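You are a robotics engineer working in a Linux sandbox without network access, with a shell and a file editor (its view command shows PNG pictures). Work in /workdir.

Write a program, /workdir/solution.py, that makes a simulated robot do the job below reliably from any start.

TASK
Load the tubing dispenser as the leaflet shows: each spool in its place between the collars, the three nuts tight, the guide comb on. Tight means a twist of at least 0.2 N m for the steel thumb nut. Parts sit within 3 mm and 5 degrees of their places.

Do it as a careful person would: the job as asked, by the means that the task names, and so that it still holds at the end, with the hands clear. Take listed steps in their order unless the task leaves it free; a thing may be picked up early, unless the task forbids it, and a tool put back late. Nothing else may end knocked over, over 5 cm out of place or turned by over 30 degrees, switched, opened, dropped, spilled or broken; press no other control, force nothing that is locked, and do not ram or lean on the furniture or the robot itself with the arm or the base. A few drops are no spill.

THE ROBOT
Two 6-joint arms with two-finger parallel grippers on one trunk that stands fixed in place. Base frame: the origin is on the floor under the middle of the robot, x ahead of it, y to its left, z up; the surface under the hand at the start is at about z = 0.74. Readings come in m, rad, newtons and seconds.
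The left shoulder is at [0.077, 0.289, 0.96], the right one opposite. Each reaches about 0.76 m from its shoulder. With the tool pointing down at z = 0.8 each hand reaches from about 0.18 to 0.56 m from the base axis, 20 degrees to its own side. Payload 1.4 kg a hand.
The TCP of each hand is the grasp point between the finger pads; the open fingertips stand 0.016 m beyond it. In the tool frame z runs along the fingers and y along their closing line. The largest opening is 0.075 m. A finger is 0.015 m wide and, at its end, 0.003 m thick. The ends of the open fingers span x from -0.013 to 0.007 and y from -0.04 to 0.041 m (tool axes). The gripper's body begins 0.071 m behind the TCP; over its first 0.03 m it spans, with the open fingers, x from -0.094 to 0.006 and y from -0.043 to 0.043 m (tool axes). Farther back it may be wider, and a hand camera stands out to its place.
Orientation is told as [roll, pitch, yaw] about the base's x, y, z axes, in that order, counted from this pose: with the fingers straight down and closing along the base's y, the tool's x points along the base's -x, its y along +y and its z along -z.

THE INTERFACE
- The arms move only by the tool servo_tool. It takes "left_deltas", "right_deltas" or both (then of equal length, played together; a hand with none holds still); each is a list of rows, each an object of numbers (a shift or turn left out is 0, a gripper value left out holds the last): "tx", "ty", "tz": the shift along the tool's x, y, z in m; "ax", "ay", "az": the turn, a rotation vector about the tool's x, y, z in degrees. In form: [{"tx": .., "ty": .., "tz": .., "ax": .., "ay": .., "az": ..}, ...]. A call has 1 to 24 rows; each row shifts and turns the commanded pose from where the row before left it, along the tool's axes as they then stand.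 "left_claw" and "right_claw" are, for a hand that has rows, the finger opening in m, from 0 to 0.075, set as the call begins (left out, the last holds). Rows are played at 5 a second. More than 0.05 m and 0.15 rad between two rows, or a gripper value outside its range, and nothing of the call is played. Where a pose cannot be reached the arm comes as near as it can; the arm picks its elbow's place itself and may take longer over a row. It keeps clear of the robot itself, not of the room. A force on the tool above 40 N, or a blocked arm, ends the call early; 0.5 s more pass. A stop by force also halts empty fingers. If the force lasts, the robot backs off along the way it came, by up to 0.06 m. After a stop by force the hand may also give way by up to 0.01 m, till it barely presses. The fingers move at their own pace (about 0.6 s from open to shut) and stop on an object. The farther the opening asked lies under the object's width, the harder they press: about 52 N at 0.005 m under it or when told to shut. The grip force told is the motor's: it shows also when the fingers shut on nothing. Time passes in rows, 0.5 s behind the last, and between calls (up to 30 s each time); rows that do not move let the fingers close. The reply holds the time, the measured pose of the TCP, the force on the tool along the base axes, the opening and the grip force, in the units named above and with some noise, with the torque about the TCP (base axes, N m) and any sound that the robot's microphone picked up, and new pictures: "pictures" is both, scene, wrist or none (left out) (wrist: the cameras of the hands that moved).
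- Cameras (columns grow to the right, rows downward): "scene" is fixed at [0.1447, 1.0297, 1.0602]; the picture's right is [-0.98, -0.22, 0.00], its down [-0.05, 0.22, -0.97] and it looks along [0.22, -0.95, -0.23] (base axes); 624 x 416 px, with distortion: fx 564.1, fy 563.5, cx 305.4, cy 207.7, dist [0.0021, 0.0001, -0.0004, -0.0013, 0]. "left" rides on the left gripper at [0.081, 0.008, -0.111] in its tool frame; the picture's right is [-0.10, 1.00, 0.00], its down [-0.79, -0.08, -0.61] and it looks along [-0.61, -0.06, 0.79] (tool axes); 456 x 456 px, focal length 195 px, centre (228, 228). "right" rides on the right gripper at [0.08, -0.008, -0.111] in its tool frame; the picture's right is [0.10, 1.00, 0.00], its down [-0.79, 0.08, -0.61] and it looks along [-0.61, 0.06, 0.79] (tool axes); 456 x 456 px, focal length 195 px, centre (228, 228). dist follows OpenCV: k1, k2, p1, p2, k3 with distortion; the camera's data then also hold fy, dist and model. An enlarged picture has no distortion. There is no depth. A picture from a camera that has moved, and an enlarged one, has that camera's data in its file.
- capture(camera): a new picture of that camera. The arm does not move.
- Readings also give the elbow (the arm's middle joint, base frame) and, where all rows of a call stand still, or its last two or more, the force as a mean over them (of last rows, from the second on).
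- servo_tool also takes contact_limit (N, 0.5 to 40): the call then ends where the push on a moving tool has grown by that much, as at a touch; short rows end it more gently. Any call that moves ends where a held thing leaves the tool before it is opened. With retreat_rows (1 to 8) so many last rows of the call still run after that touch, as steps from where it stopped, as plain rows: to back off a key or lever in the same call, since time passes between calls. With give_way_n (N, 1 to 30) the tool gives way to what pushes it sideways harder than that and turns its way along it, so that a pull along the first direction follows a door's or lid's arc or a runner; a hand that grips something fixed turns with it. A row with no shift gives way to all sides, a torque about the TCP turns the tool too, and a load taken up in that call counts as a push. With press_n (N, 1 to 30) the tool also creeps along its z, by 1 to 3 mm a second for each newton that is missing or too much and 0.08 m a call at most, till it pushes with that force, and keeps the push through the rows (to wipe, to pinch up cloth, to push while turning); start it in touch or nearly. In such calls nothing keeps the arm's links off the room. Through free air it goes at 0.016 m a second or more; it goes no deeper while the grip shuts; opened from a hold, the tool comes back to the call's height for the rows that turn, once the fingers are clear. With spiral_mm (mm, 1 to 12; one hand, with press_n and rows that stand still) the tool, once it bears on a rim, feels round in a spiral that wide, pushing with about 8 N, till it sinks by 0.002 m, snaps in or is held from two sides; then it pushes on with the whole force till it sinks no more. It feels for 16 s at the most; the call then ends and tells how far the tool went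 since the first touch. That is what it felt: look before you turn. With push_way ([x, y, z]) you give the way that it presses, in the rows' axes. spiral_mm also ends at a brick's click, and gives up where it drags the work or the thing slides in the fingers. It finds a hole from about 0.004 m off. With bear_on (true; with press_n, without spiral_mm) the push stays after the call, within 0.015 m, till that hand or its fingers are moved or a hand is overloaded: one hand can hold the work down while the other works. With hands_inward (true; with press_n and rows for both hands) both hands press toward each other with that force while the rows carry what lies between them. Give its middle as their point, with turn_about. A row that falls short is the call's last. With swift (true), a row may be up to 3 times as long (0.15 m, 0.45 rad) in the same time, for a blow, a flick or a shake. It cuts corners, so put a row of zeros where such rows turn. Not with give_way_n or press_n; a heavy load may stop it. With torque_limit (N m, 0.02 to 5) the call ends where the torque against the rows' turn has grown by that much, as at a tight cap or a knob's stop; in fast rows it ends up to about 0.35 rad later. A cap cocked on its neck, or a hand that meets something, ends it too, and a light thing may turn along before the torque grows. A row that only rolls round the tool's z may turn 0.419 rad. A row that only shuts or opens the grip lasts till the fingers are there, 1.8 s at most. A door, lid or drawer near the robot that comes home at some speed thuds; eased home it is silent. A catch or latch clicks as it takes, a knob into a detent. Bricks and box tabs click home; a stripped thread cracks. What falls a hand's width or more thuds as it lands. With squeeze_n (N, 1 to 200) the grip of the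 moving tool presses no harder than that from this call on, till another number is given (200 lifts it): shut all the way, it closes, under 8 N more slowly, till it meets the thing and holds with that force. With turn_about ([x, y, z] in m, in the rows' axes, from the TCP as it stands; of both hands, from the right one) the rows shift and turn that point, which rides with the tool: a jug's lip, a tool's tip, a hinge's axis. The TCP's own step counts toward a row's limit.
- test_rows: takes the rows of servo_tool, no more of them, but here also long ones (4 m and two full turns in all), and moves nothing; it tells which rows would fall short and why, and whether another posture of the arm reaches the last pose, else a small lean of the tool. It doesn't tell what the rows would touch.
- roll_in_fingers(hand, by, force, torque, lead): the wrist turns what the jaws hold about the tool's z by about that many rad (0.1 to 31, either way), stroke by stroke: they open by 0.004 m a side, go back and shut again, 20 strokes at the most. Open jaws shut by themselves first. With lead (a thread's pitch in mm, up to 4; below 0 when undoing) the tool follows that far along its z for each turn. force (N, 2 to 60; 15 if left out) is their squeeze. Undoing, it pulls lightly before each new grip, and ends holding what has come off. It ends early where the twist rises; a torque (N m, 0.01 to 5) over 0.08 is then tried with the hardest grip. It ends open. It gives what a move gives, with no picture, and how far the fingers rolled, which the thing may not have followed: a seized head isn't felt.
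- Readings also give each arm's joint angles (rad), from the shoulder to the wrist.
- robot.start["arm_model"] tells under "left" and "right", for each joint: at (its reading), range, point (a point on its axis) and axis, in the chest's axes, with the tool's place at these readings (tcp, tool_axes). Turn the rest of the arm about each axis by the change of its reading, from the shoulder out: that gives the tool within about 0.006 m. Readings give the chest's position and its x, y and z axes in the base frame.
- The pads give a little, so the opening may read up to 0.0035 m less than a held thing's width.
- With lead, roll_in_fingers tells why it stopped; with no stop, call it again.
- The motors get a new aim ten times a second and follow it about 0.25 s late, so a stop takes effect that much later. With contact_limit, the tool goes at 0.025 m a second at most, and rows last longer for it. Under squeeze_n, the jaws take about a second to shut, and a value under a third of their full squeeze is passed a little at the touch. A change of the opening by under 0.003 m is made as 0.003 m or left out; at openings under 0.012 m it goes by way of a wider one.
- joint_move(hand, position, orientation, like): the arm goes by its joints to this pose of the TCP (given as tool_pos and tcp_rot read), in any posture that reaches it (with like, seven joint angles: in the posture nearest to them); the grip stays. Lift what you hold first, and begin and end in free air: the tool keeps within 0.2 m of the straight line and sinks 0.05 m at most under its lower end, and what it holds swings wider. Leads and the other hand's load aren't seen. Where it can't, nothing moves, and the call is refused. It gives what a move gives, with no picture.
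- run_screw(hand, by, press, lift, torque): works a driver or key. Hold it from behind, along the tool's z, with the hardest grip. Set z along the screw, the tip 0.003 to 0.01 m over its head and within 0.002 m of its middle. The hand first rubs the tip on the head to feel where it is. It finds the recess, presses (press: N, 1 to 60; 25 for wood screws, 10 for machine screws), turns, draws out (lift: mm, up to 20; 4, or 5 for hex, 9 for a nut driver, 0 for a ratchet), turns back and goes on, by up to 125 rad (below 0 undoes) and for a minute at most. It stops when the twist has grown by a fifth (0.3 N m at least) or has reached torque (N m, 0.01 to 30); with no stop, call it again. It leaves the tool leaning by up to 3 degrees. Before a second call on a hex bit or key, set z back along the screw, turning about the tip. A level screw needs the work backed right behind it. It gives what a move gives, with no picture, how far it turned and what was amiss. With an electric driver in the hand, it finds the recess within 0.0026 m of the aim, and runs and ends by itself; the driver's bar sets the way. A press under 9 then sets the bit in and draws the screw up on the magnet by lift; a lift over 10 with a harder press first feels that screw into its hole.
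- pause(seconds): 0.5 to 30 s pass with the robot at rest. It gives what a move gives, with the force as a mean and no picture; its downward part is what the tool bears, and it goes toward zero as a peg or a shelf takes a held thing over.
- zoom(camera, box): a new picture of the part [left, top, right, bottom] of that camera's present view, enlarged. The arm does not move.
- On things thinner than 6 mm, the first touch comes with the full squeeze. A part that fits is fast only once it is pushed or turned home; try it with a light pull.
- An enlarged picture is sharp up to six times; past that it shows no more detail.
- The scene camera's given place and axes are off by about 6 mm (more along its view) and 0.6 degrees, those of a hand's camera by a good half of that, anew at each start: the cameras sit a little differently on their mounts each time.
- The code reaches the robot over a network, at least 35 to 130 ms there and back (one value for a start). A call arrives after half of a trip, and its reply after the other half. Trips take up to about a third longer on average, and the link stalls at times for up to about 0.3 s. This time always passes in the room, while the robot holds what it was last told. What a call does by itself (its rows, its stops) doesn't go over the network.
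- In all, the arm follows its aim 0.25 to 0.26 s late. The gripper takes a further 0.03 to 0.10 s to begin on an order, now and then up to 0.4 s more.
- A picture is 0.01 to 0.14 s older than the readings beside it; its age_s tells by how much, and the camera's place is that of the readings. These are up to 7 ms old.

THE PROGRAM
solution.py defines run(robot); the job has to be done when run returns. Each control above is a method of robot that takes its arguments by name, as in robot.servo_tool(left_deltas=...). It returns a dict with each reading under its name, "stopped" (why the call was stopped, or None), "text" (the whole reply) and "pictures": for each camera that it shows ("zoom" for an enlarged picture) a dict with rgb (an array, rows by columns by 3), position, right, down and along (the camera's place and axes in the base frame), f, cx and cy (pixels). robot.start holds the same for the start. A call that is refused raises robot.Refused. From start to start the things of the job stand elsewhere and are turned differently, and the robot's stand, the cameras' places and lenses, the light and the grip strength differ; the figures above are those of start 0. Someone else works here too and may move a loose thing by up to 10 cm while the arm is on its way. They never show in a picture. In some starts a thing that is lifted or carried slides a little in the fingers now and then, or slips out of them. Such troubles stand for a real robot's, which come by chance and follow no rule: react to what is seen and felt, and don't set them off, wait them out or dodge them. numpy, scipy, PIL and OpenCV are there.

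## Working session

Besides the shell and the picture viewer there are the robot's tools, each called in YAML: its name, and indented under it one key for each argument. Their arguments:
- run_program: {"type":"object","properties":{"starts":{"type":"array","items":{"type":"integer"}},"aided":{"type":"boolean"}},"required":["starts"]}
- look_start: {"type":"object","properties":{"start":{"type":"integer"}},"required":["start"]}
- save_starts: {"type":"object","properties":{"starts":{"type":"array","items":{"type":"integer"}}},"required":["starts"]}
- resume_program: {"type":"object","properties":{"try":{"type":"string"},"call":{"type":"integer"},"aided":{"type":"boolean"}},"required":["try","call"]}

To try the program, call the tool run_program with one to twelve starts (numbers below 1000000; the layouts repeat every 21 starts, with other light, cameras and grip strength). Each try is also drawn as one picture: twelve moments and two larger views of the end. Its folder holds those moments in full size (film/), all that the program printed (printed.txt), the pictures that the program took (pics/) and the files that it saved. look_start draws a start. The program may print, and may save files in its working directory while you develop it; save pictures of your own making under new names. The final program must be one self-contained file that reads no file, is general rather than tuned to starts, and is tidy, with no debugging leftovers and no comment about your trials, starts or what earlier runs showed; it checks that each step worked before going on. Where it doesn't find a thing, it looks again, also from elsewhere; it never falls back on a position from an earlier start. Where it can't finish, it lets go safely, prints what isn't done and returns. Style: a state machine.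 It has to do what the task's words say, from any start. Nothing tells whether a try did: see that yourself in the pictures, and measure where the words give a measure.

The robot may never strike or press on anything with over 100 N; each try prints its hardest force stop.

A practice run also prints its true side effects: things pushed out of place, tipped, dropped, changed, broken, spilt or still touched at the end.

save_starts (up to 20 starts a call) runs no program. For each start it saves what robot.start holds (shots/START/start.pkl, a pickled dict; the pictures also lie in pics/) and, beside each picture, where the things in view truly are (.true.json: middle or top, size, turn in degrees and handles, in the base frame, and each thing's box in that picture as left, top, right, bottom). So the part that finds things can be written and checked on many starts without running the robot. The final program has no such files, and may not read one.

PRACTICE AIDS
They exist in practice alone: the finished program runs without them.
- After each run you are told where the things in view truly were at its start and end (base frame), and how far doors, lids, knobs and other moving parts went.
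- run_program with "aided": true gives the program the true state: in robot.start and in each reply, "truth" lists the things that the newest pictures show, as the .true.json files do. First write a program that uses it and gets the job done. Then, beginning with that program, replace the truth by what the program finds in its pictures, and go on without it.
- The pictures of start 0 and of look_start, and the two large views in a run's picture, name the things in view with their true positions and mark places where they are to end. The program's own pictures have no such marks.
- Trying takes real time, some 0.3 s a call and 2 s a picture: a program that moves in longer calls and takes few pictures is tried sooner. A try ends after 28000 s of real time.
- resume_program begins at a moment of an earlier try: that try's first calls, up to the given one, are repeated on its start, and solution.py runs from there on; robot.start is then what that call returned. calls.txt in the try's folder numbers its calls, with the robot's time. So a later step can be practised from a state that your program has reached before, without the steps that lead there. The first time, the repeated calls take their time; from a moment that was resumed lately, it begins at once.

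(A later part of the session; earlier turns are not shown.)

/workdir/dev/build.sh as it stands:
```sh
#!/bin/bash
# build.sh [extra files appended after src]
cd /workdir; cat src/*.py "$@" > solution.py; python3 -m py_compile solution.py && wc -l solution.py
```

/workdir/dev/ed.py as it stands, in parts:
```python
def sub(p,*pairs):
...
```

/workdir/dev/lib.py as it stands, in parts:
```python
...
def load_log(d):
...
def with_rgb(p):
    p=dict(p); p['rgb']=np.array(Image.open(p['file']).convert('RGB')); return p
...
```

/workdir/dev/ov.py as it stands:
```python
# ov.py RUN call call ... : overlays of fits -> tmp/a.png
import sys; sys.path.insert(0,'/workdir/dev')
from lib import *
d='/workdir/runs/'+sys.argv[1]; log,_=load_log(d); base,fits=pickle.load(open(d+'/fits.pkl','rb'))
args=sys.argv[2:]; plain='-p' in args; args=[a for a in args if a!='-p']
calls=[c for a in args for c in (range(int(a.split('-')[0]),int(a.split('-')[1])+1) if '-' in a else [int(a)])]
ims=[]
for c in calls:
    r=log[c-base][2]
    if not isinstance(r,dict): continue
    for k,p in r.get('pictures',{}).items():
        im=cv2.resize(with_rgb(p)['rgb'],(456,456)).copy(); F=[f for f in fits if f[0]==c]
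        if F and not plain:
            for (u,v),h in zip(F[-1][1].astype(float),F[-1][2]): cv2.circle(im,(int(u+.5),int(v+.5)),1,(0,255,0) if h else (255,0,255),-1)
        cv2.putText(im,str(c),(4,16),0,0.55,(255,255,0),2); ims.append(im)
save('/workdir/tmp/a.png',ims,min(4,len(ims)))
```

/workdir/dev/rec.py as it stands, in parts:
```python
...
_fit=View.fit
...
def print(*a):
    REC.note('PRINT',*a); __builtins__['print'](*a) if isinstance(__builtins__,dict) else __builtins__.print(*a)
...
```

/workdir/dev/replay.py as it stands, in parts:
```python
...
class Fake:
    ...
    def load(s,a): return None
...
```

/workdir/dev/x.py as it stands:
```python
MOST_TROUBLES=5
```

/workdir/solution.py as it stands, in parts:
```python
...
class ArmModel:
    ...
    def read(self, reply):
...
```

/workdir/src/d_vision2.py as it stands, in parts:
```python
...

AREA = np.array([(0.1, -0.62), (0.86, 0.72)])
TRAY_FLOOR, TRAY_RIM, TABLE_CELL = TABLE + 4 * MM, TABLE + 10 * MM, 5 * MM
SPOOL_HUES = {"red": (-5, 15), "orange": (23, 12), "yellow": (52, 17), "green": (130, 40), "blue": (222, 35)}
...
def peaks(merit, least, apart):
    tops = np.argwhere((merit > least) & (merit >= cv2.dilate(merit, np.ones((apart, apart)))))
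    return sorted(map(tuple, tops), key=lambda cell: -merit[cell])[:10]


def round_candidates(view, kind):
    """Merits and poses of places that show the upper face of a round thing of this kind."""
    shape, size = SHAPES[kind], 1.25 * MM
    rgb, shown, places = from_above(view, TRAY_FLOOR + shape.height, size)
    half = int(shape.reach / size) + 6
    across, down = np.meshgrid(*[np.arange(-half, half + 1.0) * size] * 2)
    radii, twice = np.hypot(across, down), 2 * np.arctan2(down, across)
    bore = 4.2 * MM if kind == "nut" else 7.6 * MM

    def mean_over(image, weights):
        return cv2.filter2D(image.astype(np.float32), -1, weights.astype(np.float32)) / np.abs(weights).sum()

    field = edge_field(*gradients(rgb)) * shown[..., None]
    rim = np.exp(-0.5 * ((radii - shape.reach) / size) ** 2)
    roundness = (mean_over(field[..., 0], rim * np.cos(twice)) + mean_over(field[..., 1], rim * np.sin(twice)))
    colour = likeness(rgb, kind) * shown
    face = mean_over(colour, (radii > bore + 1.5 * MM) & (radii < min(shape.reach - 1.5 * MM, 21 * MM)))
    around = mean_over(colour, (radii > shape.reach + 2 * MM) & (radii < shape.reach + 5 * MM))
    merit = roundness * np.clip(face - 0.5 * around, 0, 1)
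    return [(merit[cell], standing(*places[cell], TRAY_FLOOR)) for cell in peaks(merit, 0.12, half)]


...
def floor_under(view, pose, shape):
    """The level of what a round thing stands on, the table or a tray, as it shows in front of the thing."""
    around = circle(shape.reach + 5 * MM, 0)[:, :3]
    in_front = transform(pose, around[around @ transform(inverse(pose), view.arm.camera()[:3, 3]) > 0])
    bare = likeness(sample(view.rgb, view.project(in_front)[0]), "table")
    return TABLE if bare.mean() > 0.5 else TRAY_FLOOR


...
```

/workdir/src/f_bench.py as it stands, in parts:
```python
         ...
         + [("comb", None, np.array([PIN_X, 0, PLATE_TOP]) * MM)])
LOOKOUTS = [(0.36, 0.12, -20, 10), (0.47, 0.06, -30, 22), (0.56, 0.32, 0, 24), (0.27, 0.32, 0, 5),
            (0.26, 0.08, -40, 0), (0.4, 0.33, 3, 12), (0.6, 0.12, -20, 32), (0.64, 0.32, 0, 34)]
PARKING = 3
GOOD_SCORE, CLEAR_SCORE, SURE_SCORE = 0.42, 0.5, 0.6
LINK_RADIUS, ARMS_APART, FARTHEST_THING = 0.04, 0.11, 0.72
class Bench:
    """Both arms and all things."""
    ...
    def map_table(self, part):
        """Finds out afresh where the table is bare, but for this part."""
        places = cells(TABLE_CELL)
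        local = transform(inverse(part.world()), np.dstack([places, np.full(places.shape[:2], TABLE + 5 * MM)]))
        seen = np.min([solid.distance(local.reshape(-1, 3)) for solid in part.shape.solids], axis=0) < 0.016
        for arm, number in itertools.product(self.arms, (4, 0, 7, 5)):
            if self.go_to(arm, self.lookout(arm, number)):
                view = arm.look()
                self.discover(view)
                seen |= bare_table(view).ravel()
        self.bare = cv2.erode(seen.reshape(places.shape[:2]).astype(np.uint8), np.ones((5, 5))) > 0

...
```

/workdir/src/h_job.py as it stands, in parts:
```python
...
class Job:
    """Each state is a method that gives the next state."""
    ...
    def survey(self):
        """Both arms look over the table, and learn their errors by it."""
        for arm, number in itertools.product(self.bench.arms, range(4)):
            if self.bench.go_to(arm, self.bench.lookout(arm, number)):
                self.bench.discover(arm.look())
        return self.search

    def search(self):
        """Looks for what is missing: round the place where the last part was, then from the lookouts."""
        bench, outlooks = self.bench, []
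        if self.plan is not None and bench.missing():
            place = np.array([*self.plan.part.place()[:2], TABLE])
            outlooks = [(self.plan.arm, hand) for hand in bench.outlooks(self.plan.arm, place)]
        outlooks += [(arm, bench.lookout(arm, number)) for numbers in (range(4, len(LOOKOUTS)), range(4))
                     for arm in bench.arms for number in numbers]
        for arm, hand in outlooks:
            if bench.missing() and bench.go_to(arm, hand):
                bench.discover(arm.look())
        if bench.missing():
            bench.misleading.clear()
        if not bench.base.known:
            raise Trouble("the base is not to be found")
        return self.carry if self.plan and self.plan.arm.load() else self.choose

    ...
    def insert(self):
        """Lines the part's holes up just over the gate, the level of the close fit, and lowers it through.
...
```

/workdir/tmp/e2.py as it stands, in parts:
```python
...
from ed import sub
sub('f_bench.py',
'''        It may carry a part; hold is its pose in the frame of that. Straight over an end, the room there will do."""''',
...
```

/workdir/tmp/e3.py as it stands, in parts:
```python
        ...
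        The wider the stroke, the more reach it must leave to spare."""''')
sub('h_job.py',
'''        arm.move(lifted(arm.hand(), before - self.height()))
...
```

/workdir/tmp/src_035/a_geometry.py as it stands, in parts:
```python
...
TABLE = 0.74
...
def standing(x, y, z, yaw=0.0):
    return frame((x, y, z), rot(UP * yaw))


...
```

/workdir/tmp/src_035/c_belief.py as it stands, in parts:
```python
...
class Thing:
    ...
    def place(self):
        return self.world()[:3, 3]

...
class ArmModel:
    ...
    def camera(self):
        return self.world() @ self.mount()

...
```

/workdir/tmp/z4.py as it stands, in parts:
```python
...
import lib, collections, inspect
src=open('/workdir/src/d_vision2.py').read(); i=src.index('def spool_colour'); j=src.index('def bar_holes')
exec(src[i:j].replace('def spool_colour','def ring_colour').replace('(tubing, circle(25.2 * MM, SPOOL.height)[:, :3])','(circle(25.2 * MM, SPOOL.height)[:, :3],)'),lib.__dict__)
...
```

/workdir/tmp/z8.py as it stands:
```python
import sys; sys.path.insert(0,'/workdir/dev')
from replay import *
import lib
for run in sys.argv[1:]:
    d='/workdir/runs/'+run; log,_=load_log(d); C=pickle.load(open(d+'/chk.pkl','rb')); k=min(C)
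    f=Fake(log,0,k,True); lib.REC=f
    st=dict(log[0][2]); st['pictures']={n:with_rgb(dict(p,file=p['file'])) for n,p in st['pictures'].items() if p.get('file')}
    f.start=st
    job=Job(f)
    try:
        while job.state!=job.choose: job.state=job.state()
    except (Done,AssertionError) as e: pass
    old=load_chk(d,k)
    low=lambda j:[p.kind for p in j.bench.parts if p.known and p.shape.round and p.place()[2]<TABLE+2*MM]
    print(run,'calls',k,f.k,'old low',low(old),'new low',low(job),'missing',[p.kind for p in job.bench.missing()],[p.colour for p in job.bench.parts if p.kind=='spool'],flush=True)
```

View /workdir/tmp/a.png

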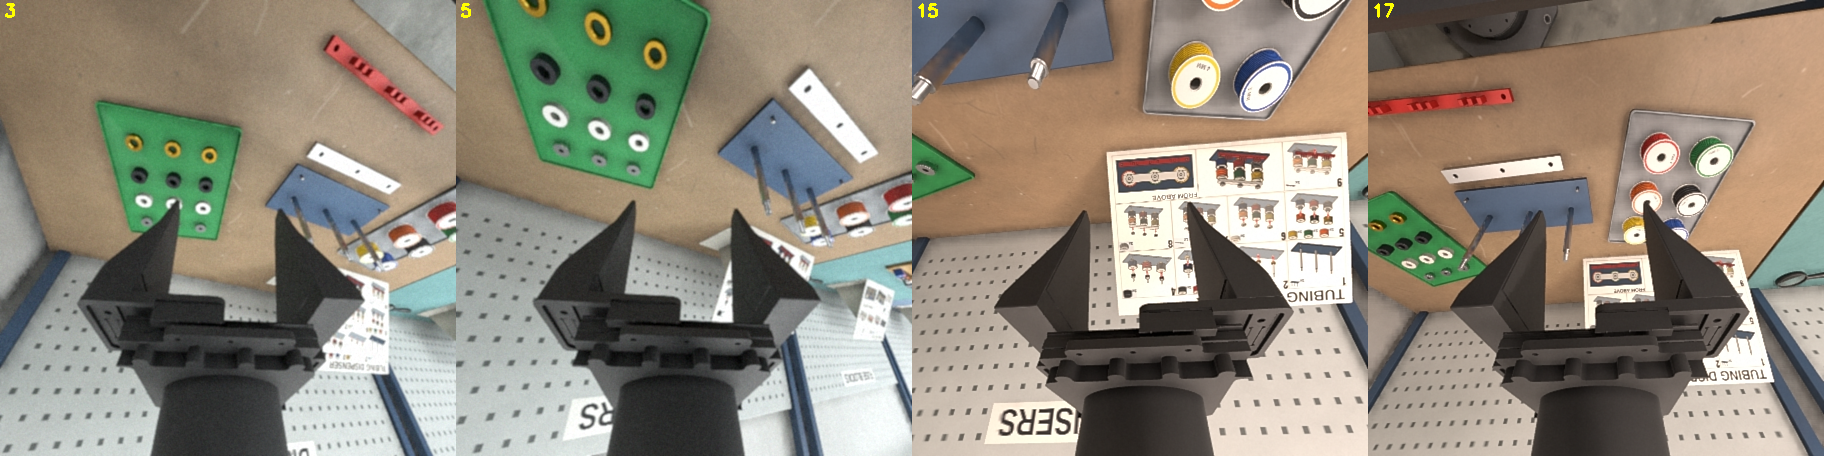

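```bash
cd /workdir; cat > tmp/e4.py <<'E'
import sys; sys.path.insert(0,'/workdir/dev')
from ed import sub
sub('d_vision2.py','return TABLE if bare.mean() > 0.5 else','return TABLE if bare.mean() > 0.85 else',
'''    return [(merit[cell], standing(*places[cell], TRAY_FLOOR)) for cell in peaks(merit, 0.12, half)]
''','''    merit *= np.linalg.norm(places - view.arm.camera()[:2, 3], axis=2) < FARTHEST_SIGHT
    return [(merit[cell], standing(*places[cell], TRAY_FLOOR)) for cell in peaks(merit, 0.12, half)]
''',
'''AREA = np.array([(0.1, -0.62), (0.86, 0.72)])
''','''AREA, FARTHEST_SIGHT = np.array([(0.1, -0.62), (0.86, 0.72)]), 0.46
''')
E
python tmp/e4.py; (timeout 550 python tmp/z8.py 036_start64 036_start63 036_start66 036_start68 036_start72 035_start45 035_start47 035_start46 035_start43 035_start44 035_start48 > tmp/z4a.txt 2>&1 &) ; timeout 550 python tmp/z8.py 036_start69 036_start75 036_start77 036_start79 036_start80 036_start81 036_start82 035_start50 035_start52 035_start53 035_start54 035_start55 > tmp/z4b.txt 2>&1; sleep 5; cat tmp/z4a.txt tmp/z4b.txt | sed "s/[(),']//g"
```

```text
036_start64 calls 30 30 old low [spool] new low [] missing [spool spool] [red yellow orange None None None]
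036_start63 calls 17 17 old low [] new low [] missing [spool] [yellow red orange green black None]
036_start66 calls 17 17 old low [spool spool spool spool] new low [] missing [spool] [yellow blue red green black None]
036_start68 calls 17 17 old low [] new low [] missing [spool] [red yellow orange blue black None]
036_start72 calls 17 17 old low [] new low [] missing [spool] [yellow orange blue black green None]
035_start45 calls 32 30 old low [spool spool] new low [] missing [] [yellow blue red orange green black]
035_start47 calls 23 23 old low [spool spool] new low [] missing [spool] [yellow orange red blue black None]
035_start46 calls 17 17 old low [] new low [] missing [spool] [red orange yellow blue green None]
035_start43 calls 17 17 old low [] new low [] missing [spool spool] [red yellow orange green None None]
035_start44 calls 17 17 old low [] new low [] missing [] [red orange yellow blue green black]
035_start48 calls 17 17 old low [spool] new low [] missing [spool spool] [yellow blue orange black None None]
036_start69 calls 17 17 old low [spool] new low [] missing [spool spool] [yellow blue red green None None]
036_start75 calls 17 17 old low [] new low [] missing [] [red orange yellow blue black green]
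036_start77 calls 17 17 old low [] new low [] missing [spool] [yellow orange red black blue None]
036_start79 calls 17 17 old low [] new low [] missing [] [red orange black yellow green blue]
036_start80 calls 17 17 old low [] new low [] missing [spool] [orange red yellow blue None None]
036_start81 calls 17 17 old low [] new low [] missing [spool] [yellow orange red blue black None]
036_start82 calls 17 17 old low [spool] new low [] missing [spool] [yellow blue orange red green None]
035_start50 calls 17 17 old low [] new low [] missing [spool] [red yellow orange blue green None]
035_start52 calls 17 17 old low [] new low [] missing [spool] [orange yellow red None black None]
035_start53 calls 17 17 old low [] new low [] missing [] [red yellow orange blue black green]
035_start54 calls 17 17 old low [] new low [] missing [] [orange red yellow blue black green]
035_start55 calls 17 17 old low [] new low [] missing [spool] [red yellow orange blue black None]
```

```bash
cd /workdir; cat > tmp/z10.py <<'E'
import sys; sys.path.insert(0,'/workdir/dev')
from replay import *
import lib
_r=lib.round_candidates; _fit=Bench.fit
def rc(view,kind):
    r=_r(view,kind)
    if kind=='spool' and view.arm.name=='left': print('  ',lib.REC.k,' '.join('%.2f@%d,%d'%(m,*p[:2,3]*100) for m,p in r if m>0.3))
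    return r
lib.round_candidates=rc
def fit(self,view,things,sought):
    r=_fit(self,view,things,sought)
    if len(things)==1 and things[0].kind=='spool' and sought: print('      fit %.2f/%d'%r[things[0]],(things[0].place()*100).round())
    return r
Bench.fit=fit
for run in sys.argv[1:]:
    d='/workdir/runs/'+run; log,_=load_log(d); C=pickle.load(open(d+'/chk.pkl','rb')); k=min(C)
    f=Fake(log,0,k,True); lib.REC=f
    st=dict(log[0][2]); st['pictures']={n:with_rgb(dict(p,file=p['file'])) for n,p in st['pictures'].items() if p.get('file')}
    f.start=st
    job=Job(f)
    print(run,[(t['name'][:4],(np.array(t['centre'][:2])*100).round()) for t in st['truth'] if 'spool' in t['name']])
    try:
        while job.state!=job.choose: job.state=job.state()
    except (Done,AssertionError) as e: pass
E
python tmp/z10.py 036_start63 036_start68 035_start43 | cut -c1-250; python dev/ov.py 036_start68 11 13 15 17 -p;  cp tmp/a.png tmp/b.png; python dev/ov.py 035_start43 11 13 15 17 -p; python - <<'E'
import cv2,numpy as np
a=cv2.imread('/workdir/tmp/b.png'); b=cv2.imread('/workdir/tmp/a.png'); cv2.imwrite('/workdir/tmp/a.png',np.vstack([a,b]))
E
```

```text
036_start63 [('blac', array([36., 42.])), ('red ', array([26., 33.])), ('blue', array([44., 41.])), ('yell', array([44., 32.])), ('gree', array([27., 42.])), ('oran', array([35., 33.]))]
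   11 1.08@44,33 0.36@35,33
      fit 0.60/299 [44. 33. 74.]
   13 
   15 
   17 0.97@43,33 0.91@26,34 0.79@34,33 0.75@26,42 0.59@35,42
      fit 0.56/270 [26. 34. 74.]
      fit 0.53/293 [35. 34. 74.]
      fit 0.52/288 [26. 43. 74.]
      fit 0.49/297 [35. 43. 74.]
036_start68 [('blac', array([53., 41.])), ('red ', array([46., 31.])), ('blue', array([62., 43.])), ('yell', array([63., 34.])), ('gree', array([44., 40.])), ('oran', array([55., 33.]))]
      fit 0.51/302 [46. 30. 74.]
   11 1.09@63,32 0.94@54,31 0.89@46,30 0.30@61,41
      fit 0.57/303 [63. 33. 74.]
      fit 0.64/300 [55. 32. 74.]
   13 
   15 1.04@63,32 0.98@54,31 0.91@46,30 0.78@61,41 0.78@53,40
      fit 0.49/299 [62. 42. 74.]
      fit 0.61/298 [53. 40. 74.]
   17 0.85@54,31 0.66@45,30 0.35@44,38
035_start43 [('blac', array([39., 42.])), ('red ', array([35., 30.])), ('blue', array([47., 45.])), ('yell', array([51., 37.])), ('gree', array([31., 38.])), ('oran', array([43., 34.]))]
      fit 0.50/303 [35. 31. 74.]
   11 1.04@51,37 0.98@43,34 0.66@35,30
      fit 0.64/300 [51. 38. 74.]
      fit 0.68/298 [43. 34. 74.]
   13 
   15 1.06@51,38 0.43@47,45
   17 0.79@31,38 0.78@35,30 0.77@43,34 0.49@51,38 0.45@39,42
      fit 0.59/289 [32. 39. 74.]
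```

View /workdir/tmp/a.png

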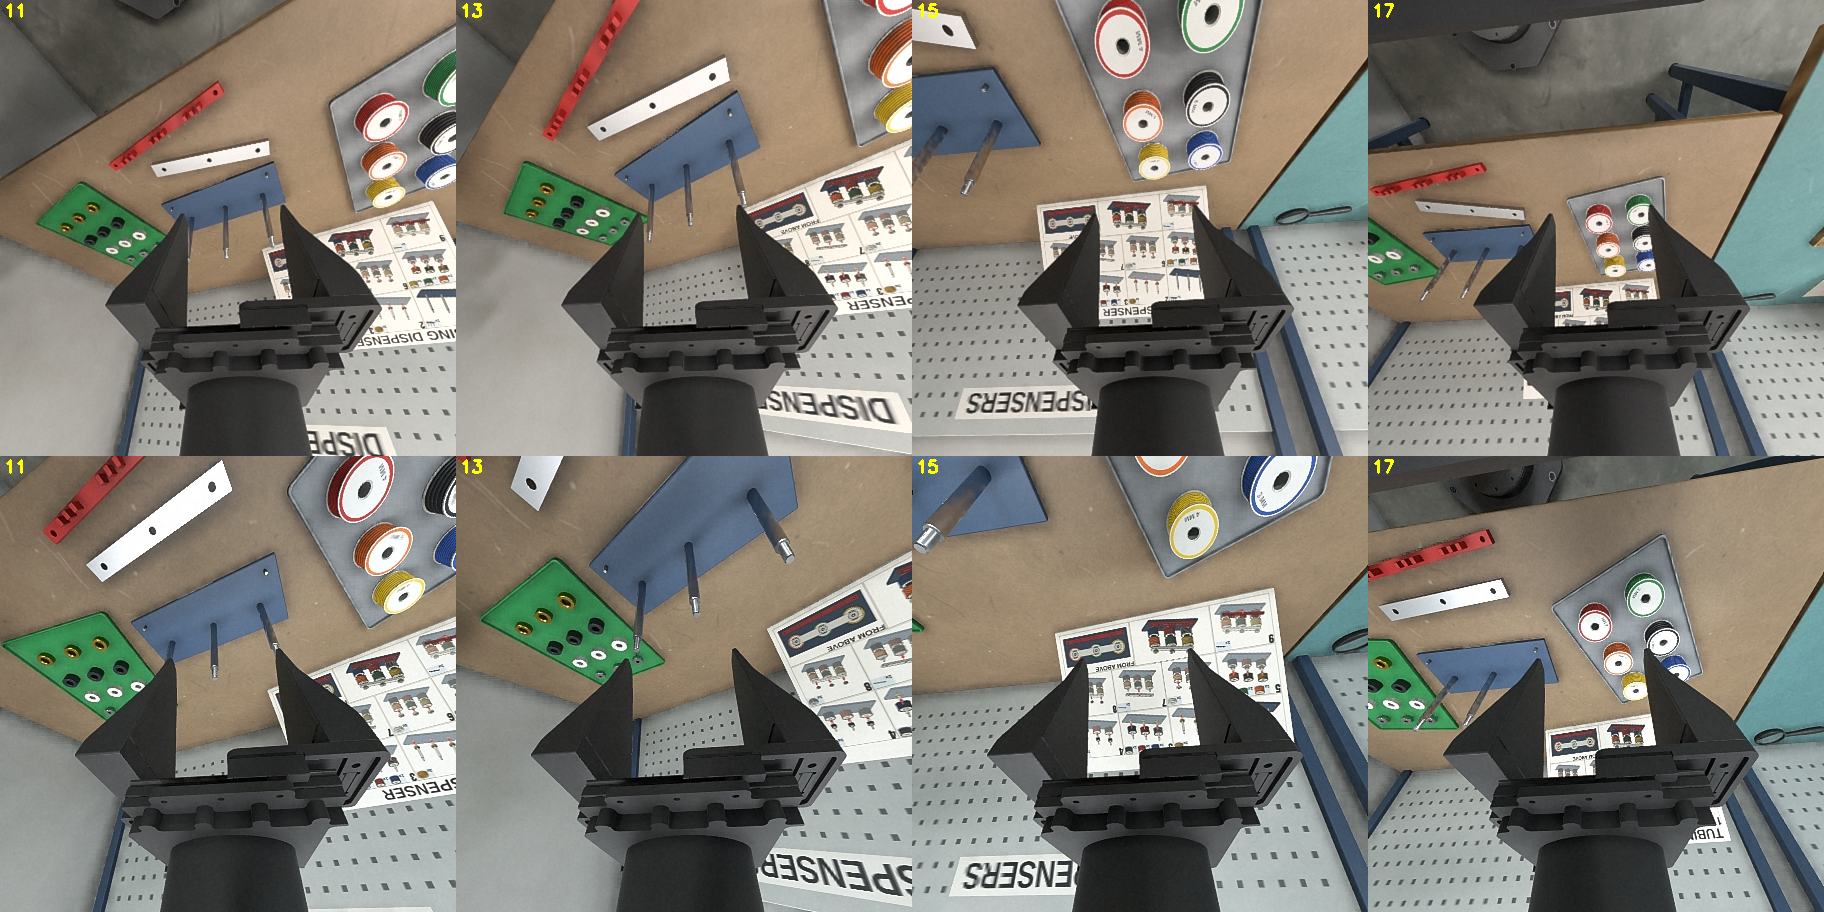

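```bash
cd /workdir; cat > tmp/e5.py <<'E'
import sys; sys.path.insert(0,'/workdir/dev')
from ed import sub
sub('f_bench.py',
('LOOKOUTS = [','GOOD_SCORE,'),
'''LOOKOUTS = [(0.36, 0.12, -20, 10), (0.47, 0.06, -30, 22), (0.56, 0.32, 0, 24), (0.4, 0.33, 3, 12),
            (0.27, 0.32, 0, 5), (0.26, 0.08, -40, 0), (0.6, 0.12, -20, 32), (0.64, 0.32, 0, 34)]
FIRST_ROUND, SECOND_ROUND, MAPPING_ROUND, PARKING = (0, 1, 2, 3, 4), (5, 6, 7), (5, 0, 7, 3), 4
''',
'itertools.product(self.arms, (4, 0, 7, 5))','itertools.product(self.arms, MAPPING_ROUND)')
sub('h_job.py','itertools.product(self.bench.arms, range(4))','itertools.product(self.bench.arms, FIRST_ROUND)',
'for numbers in (range(4, len(LOOKOUTS)), range(4))','for numbers in (SECOND_ROUND, FIRST_ROUND)')
E
python tmp/e5.py; for r in 79 81; do echo == $r; grep -n "PRINT" runs/036_start$r/notes.txt | cut -c1-100; done; dev/sh.sh 036_start79 138 182 120 | grep -v "   fit\|slid"
```

```text
== 79
275:[182] PRINT Step 6: the spool does not go on.
624:[426] PRINT Step 16: the left hand does not get to its goal.
997:[824] PRINT The dispenser is loaded.
== 81
566:[374] PRINT Step 17: the right hand does not get to its goal.
854:[670] PRINT The dispenser is loaded.
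[138] == insert 5
[139]    confirm spool [86.1]
[140]    land [ 1.  -0.1] high [-0.7]
[141]    confirm spool [86.]
[142]    land [2.  0.2] high [-2.7]
[144]    land [ 0.2 -0.5] high [1.2]
[145]    sunk -3.13 [-0.4  1.5] [-1.0, -0.2, 3.2]
[146] == insert 5
[147]    confirm spool [88.4]
[148]    land [-1.9  1.3] high [3.2]
[150]    land [0.4 0.7] high [-1.1]
[151]    confirm spool [86.9]
[152]    land [ 0.4 -0.3] high [0.3]
[153]    sunk -3.28 [-0.1  0.4] [-0.4, 0.4, 1.0]
[154] == insert 5
[155]    confirm spool [86.1]
[156]    land [ 0.2 -0.3] high [-1.1]
[157]    confirm spool [86.6]
[158]    land [ 1.6 -1. ] high [1.]
[160]    land [-0.2  0.6] high [1.5]
[161]    sunk -3.96 [-0.3  1.2] [-1.9, 0.1, 3.6]
[162] == insert 5
[163]    confirm spool [87.6]
[164]    land [ 1.3 -1.1] high [-2.]
[166]    land [0.1 0.9] high [3.7]
[168]    land [0.6 0.1] high [-0.9]
[169]    confirm spool [87.2]
[170]    land [-0.8 -1.1] high [0.2]
[172]    land [0.9 1.3] high [0.6]
[174]    land [0.9 1. ] high [0.1]
[175]    sunk -3.27 [0.2 1.6] [-1.2, 0.5, 5.2]
[176] == insert 5
[177]    confirm spool [86.]
[178]    land [ 0.7 -0.4] high [-2.2]
[179]    confirm spool [86.6]
[180]    land [-0.1 -0.8] high [-0.9]
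[181]    sunk -1.70 [ 1.5 -0. ] [1.6, -1.1, 0.5]
[182] PRINT Step 6: the spool does not go on.
[182] == recover 5
```

```bash
cd /workdir; cp -r src tmp/src_037; dev/build.sh dev/rec.py dev/x.py; python -c "import ast;ast.parse(open('solution.py').read())"
```

```text
2036 solution.py
```

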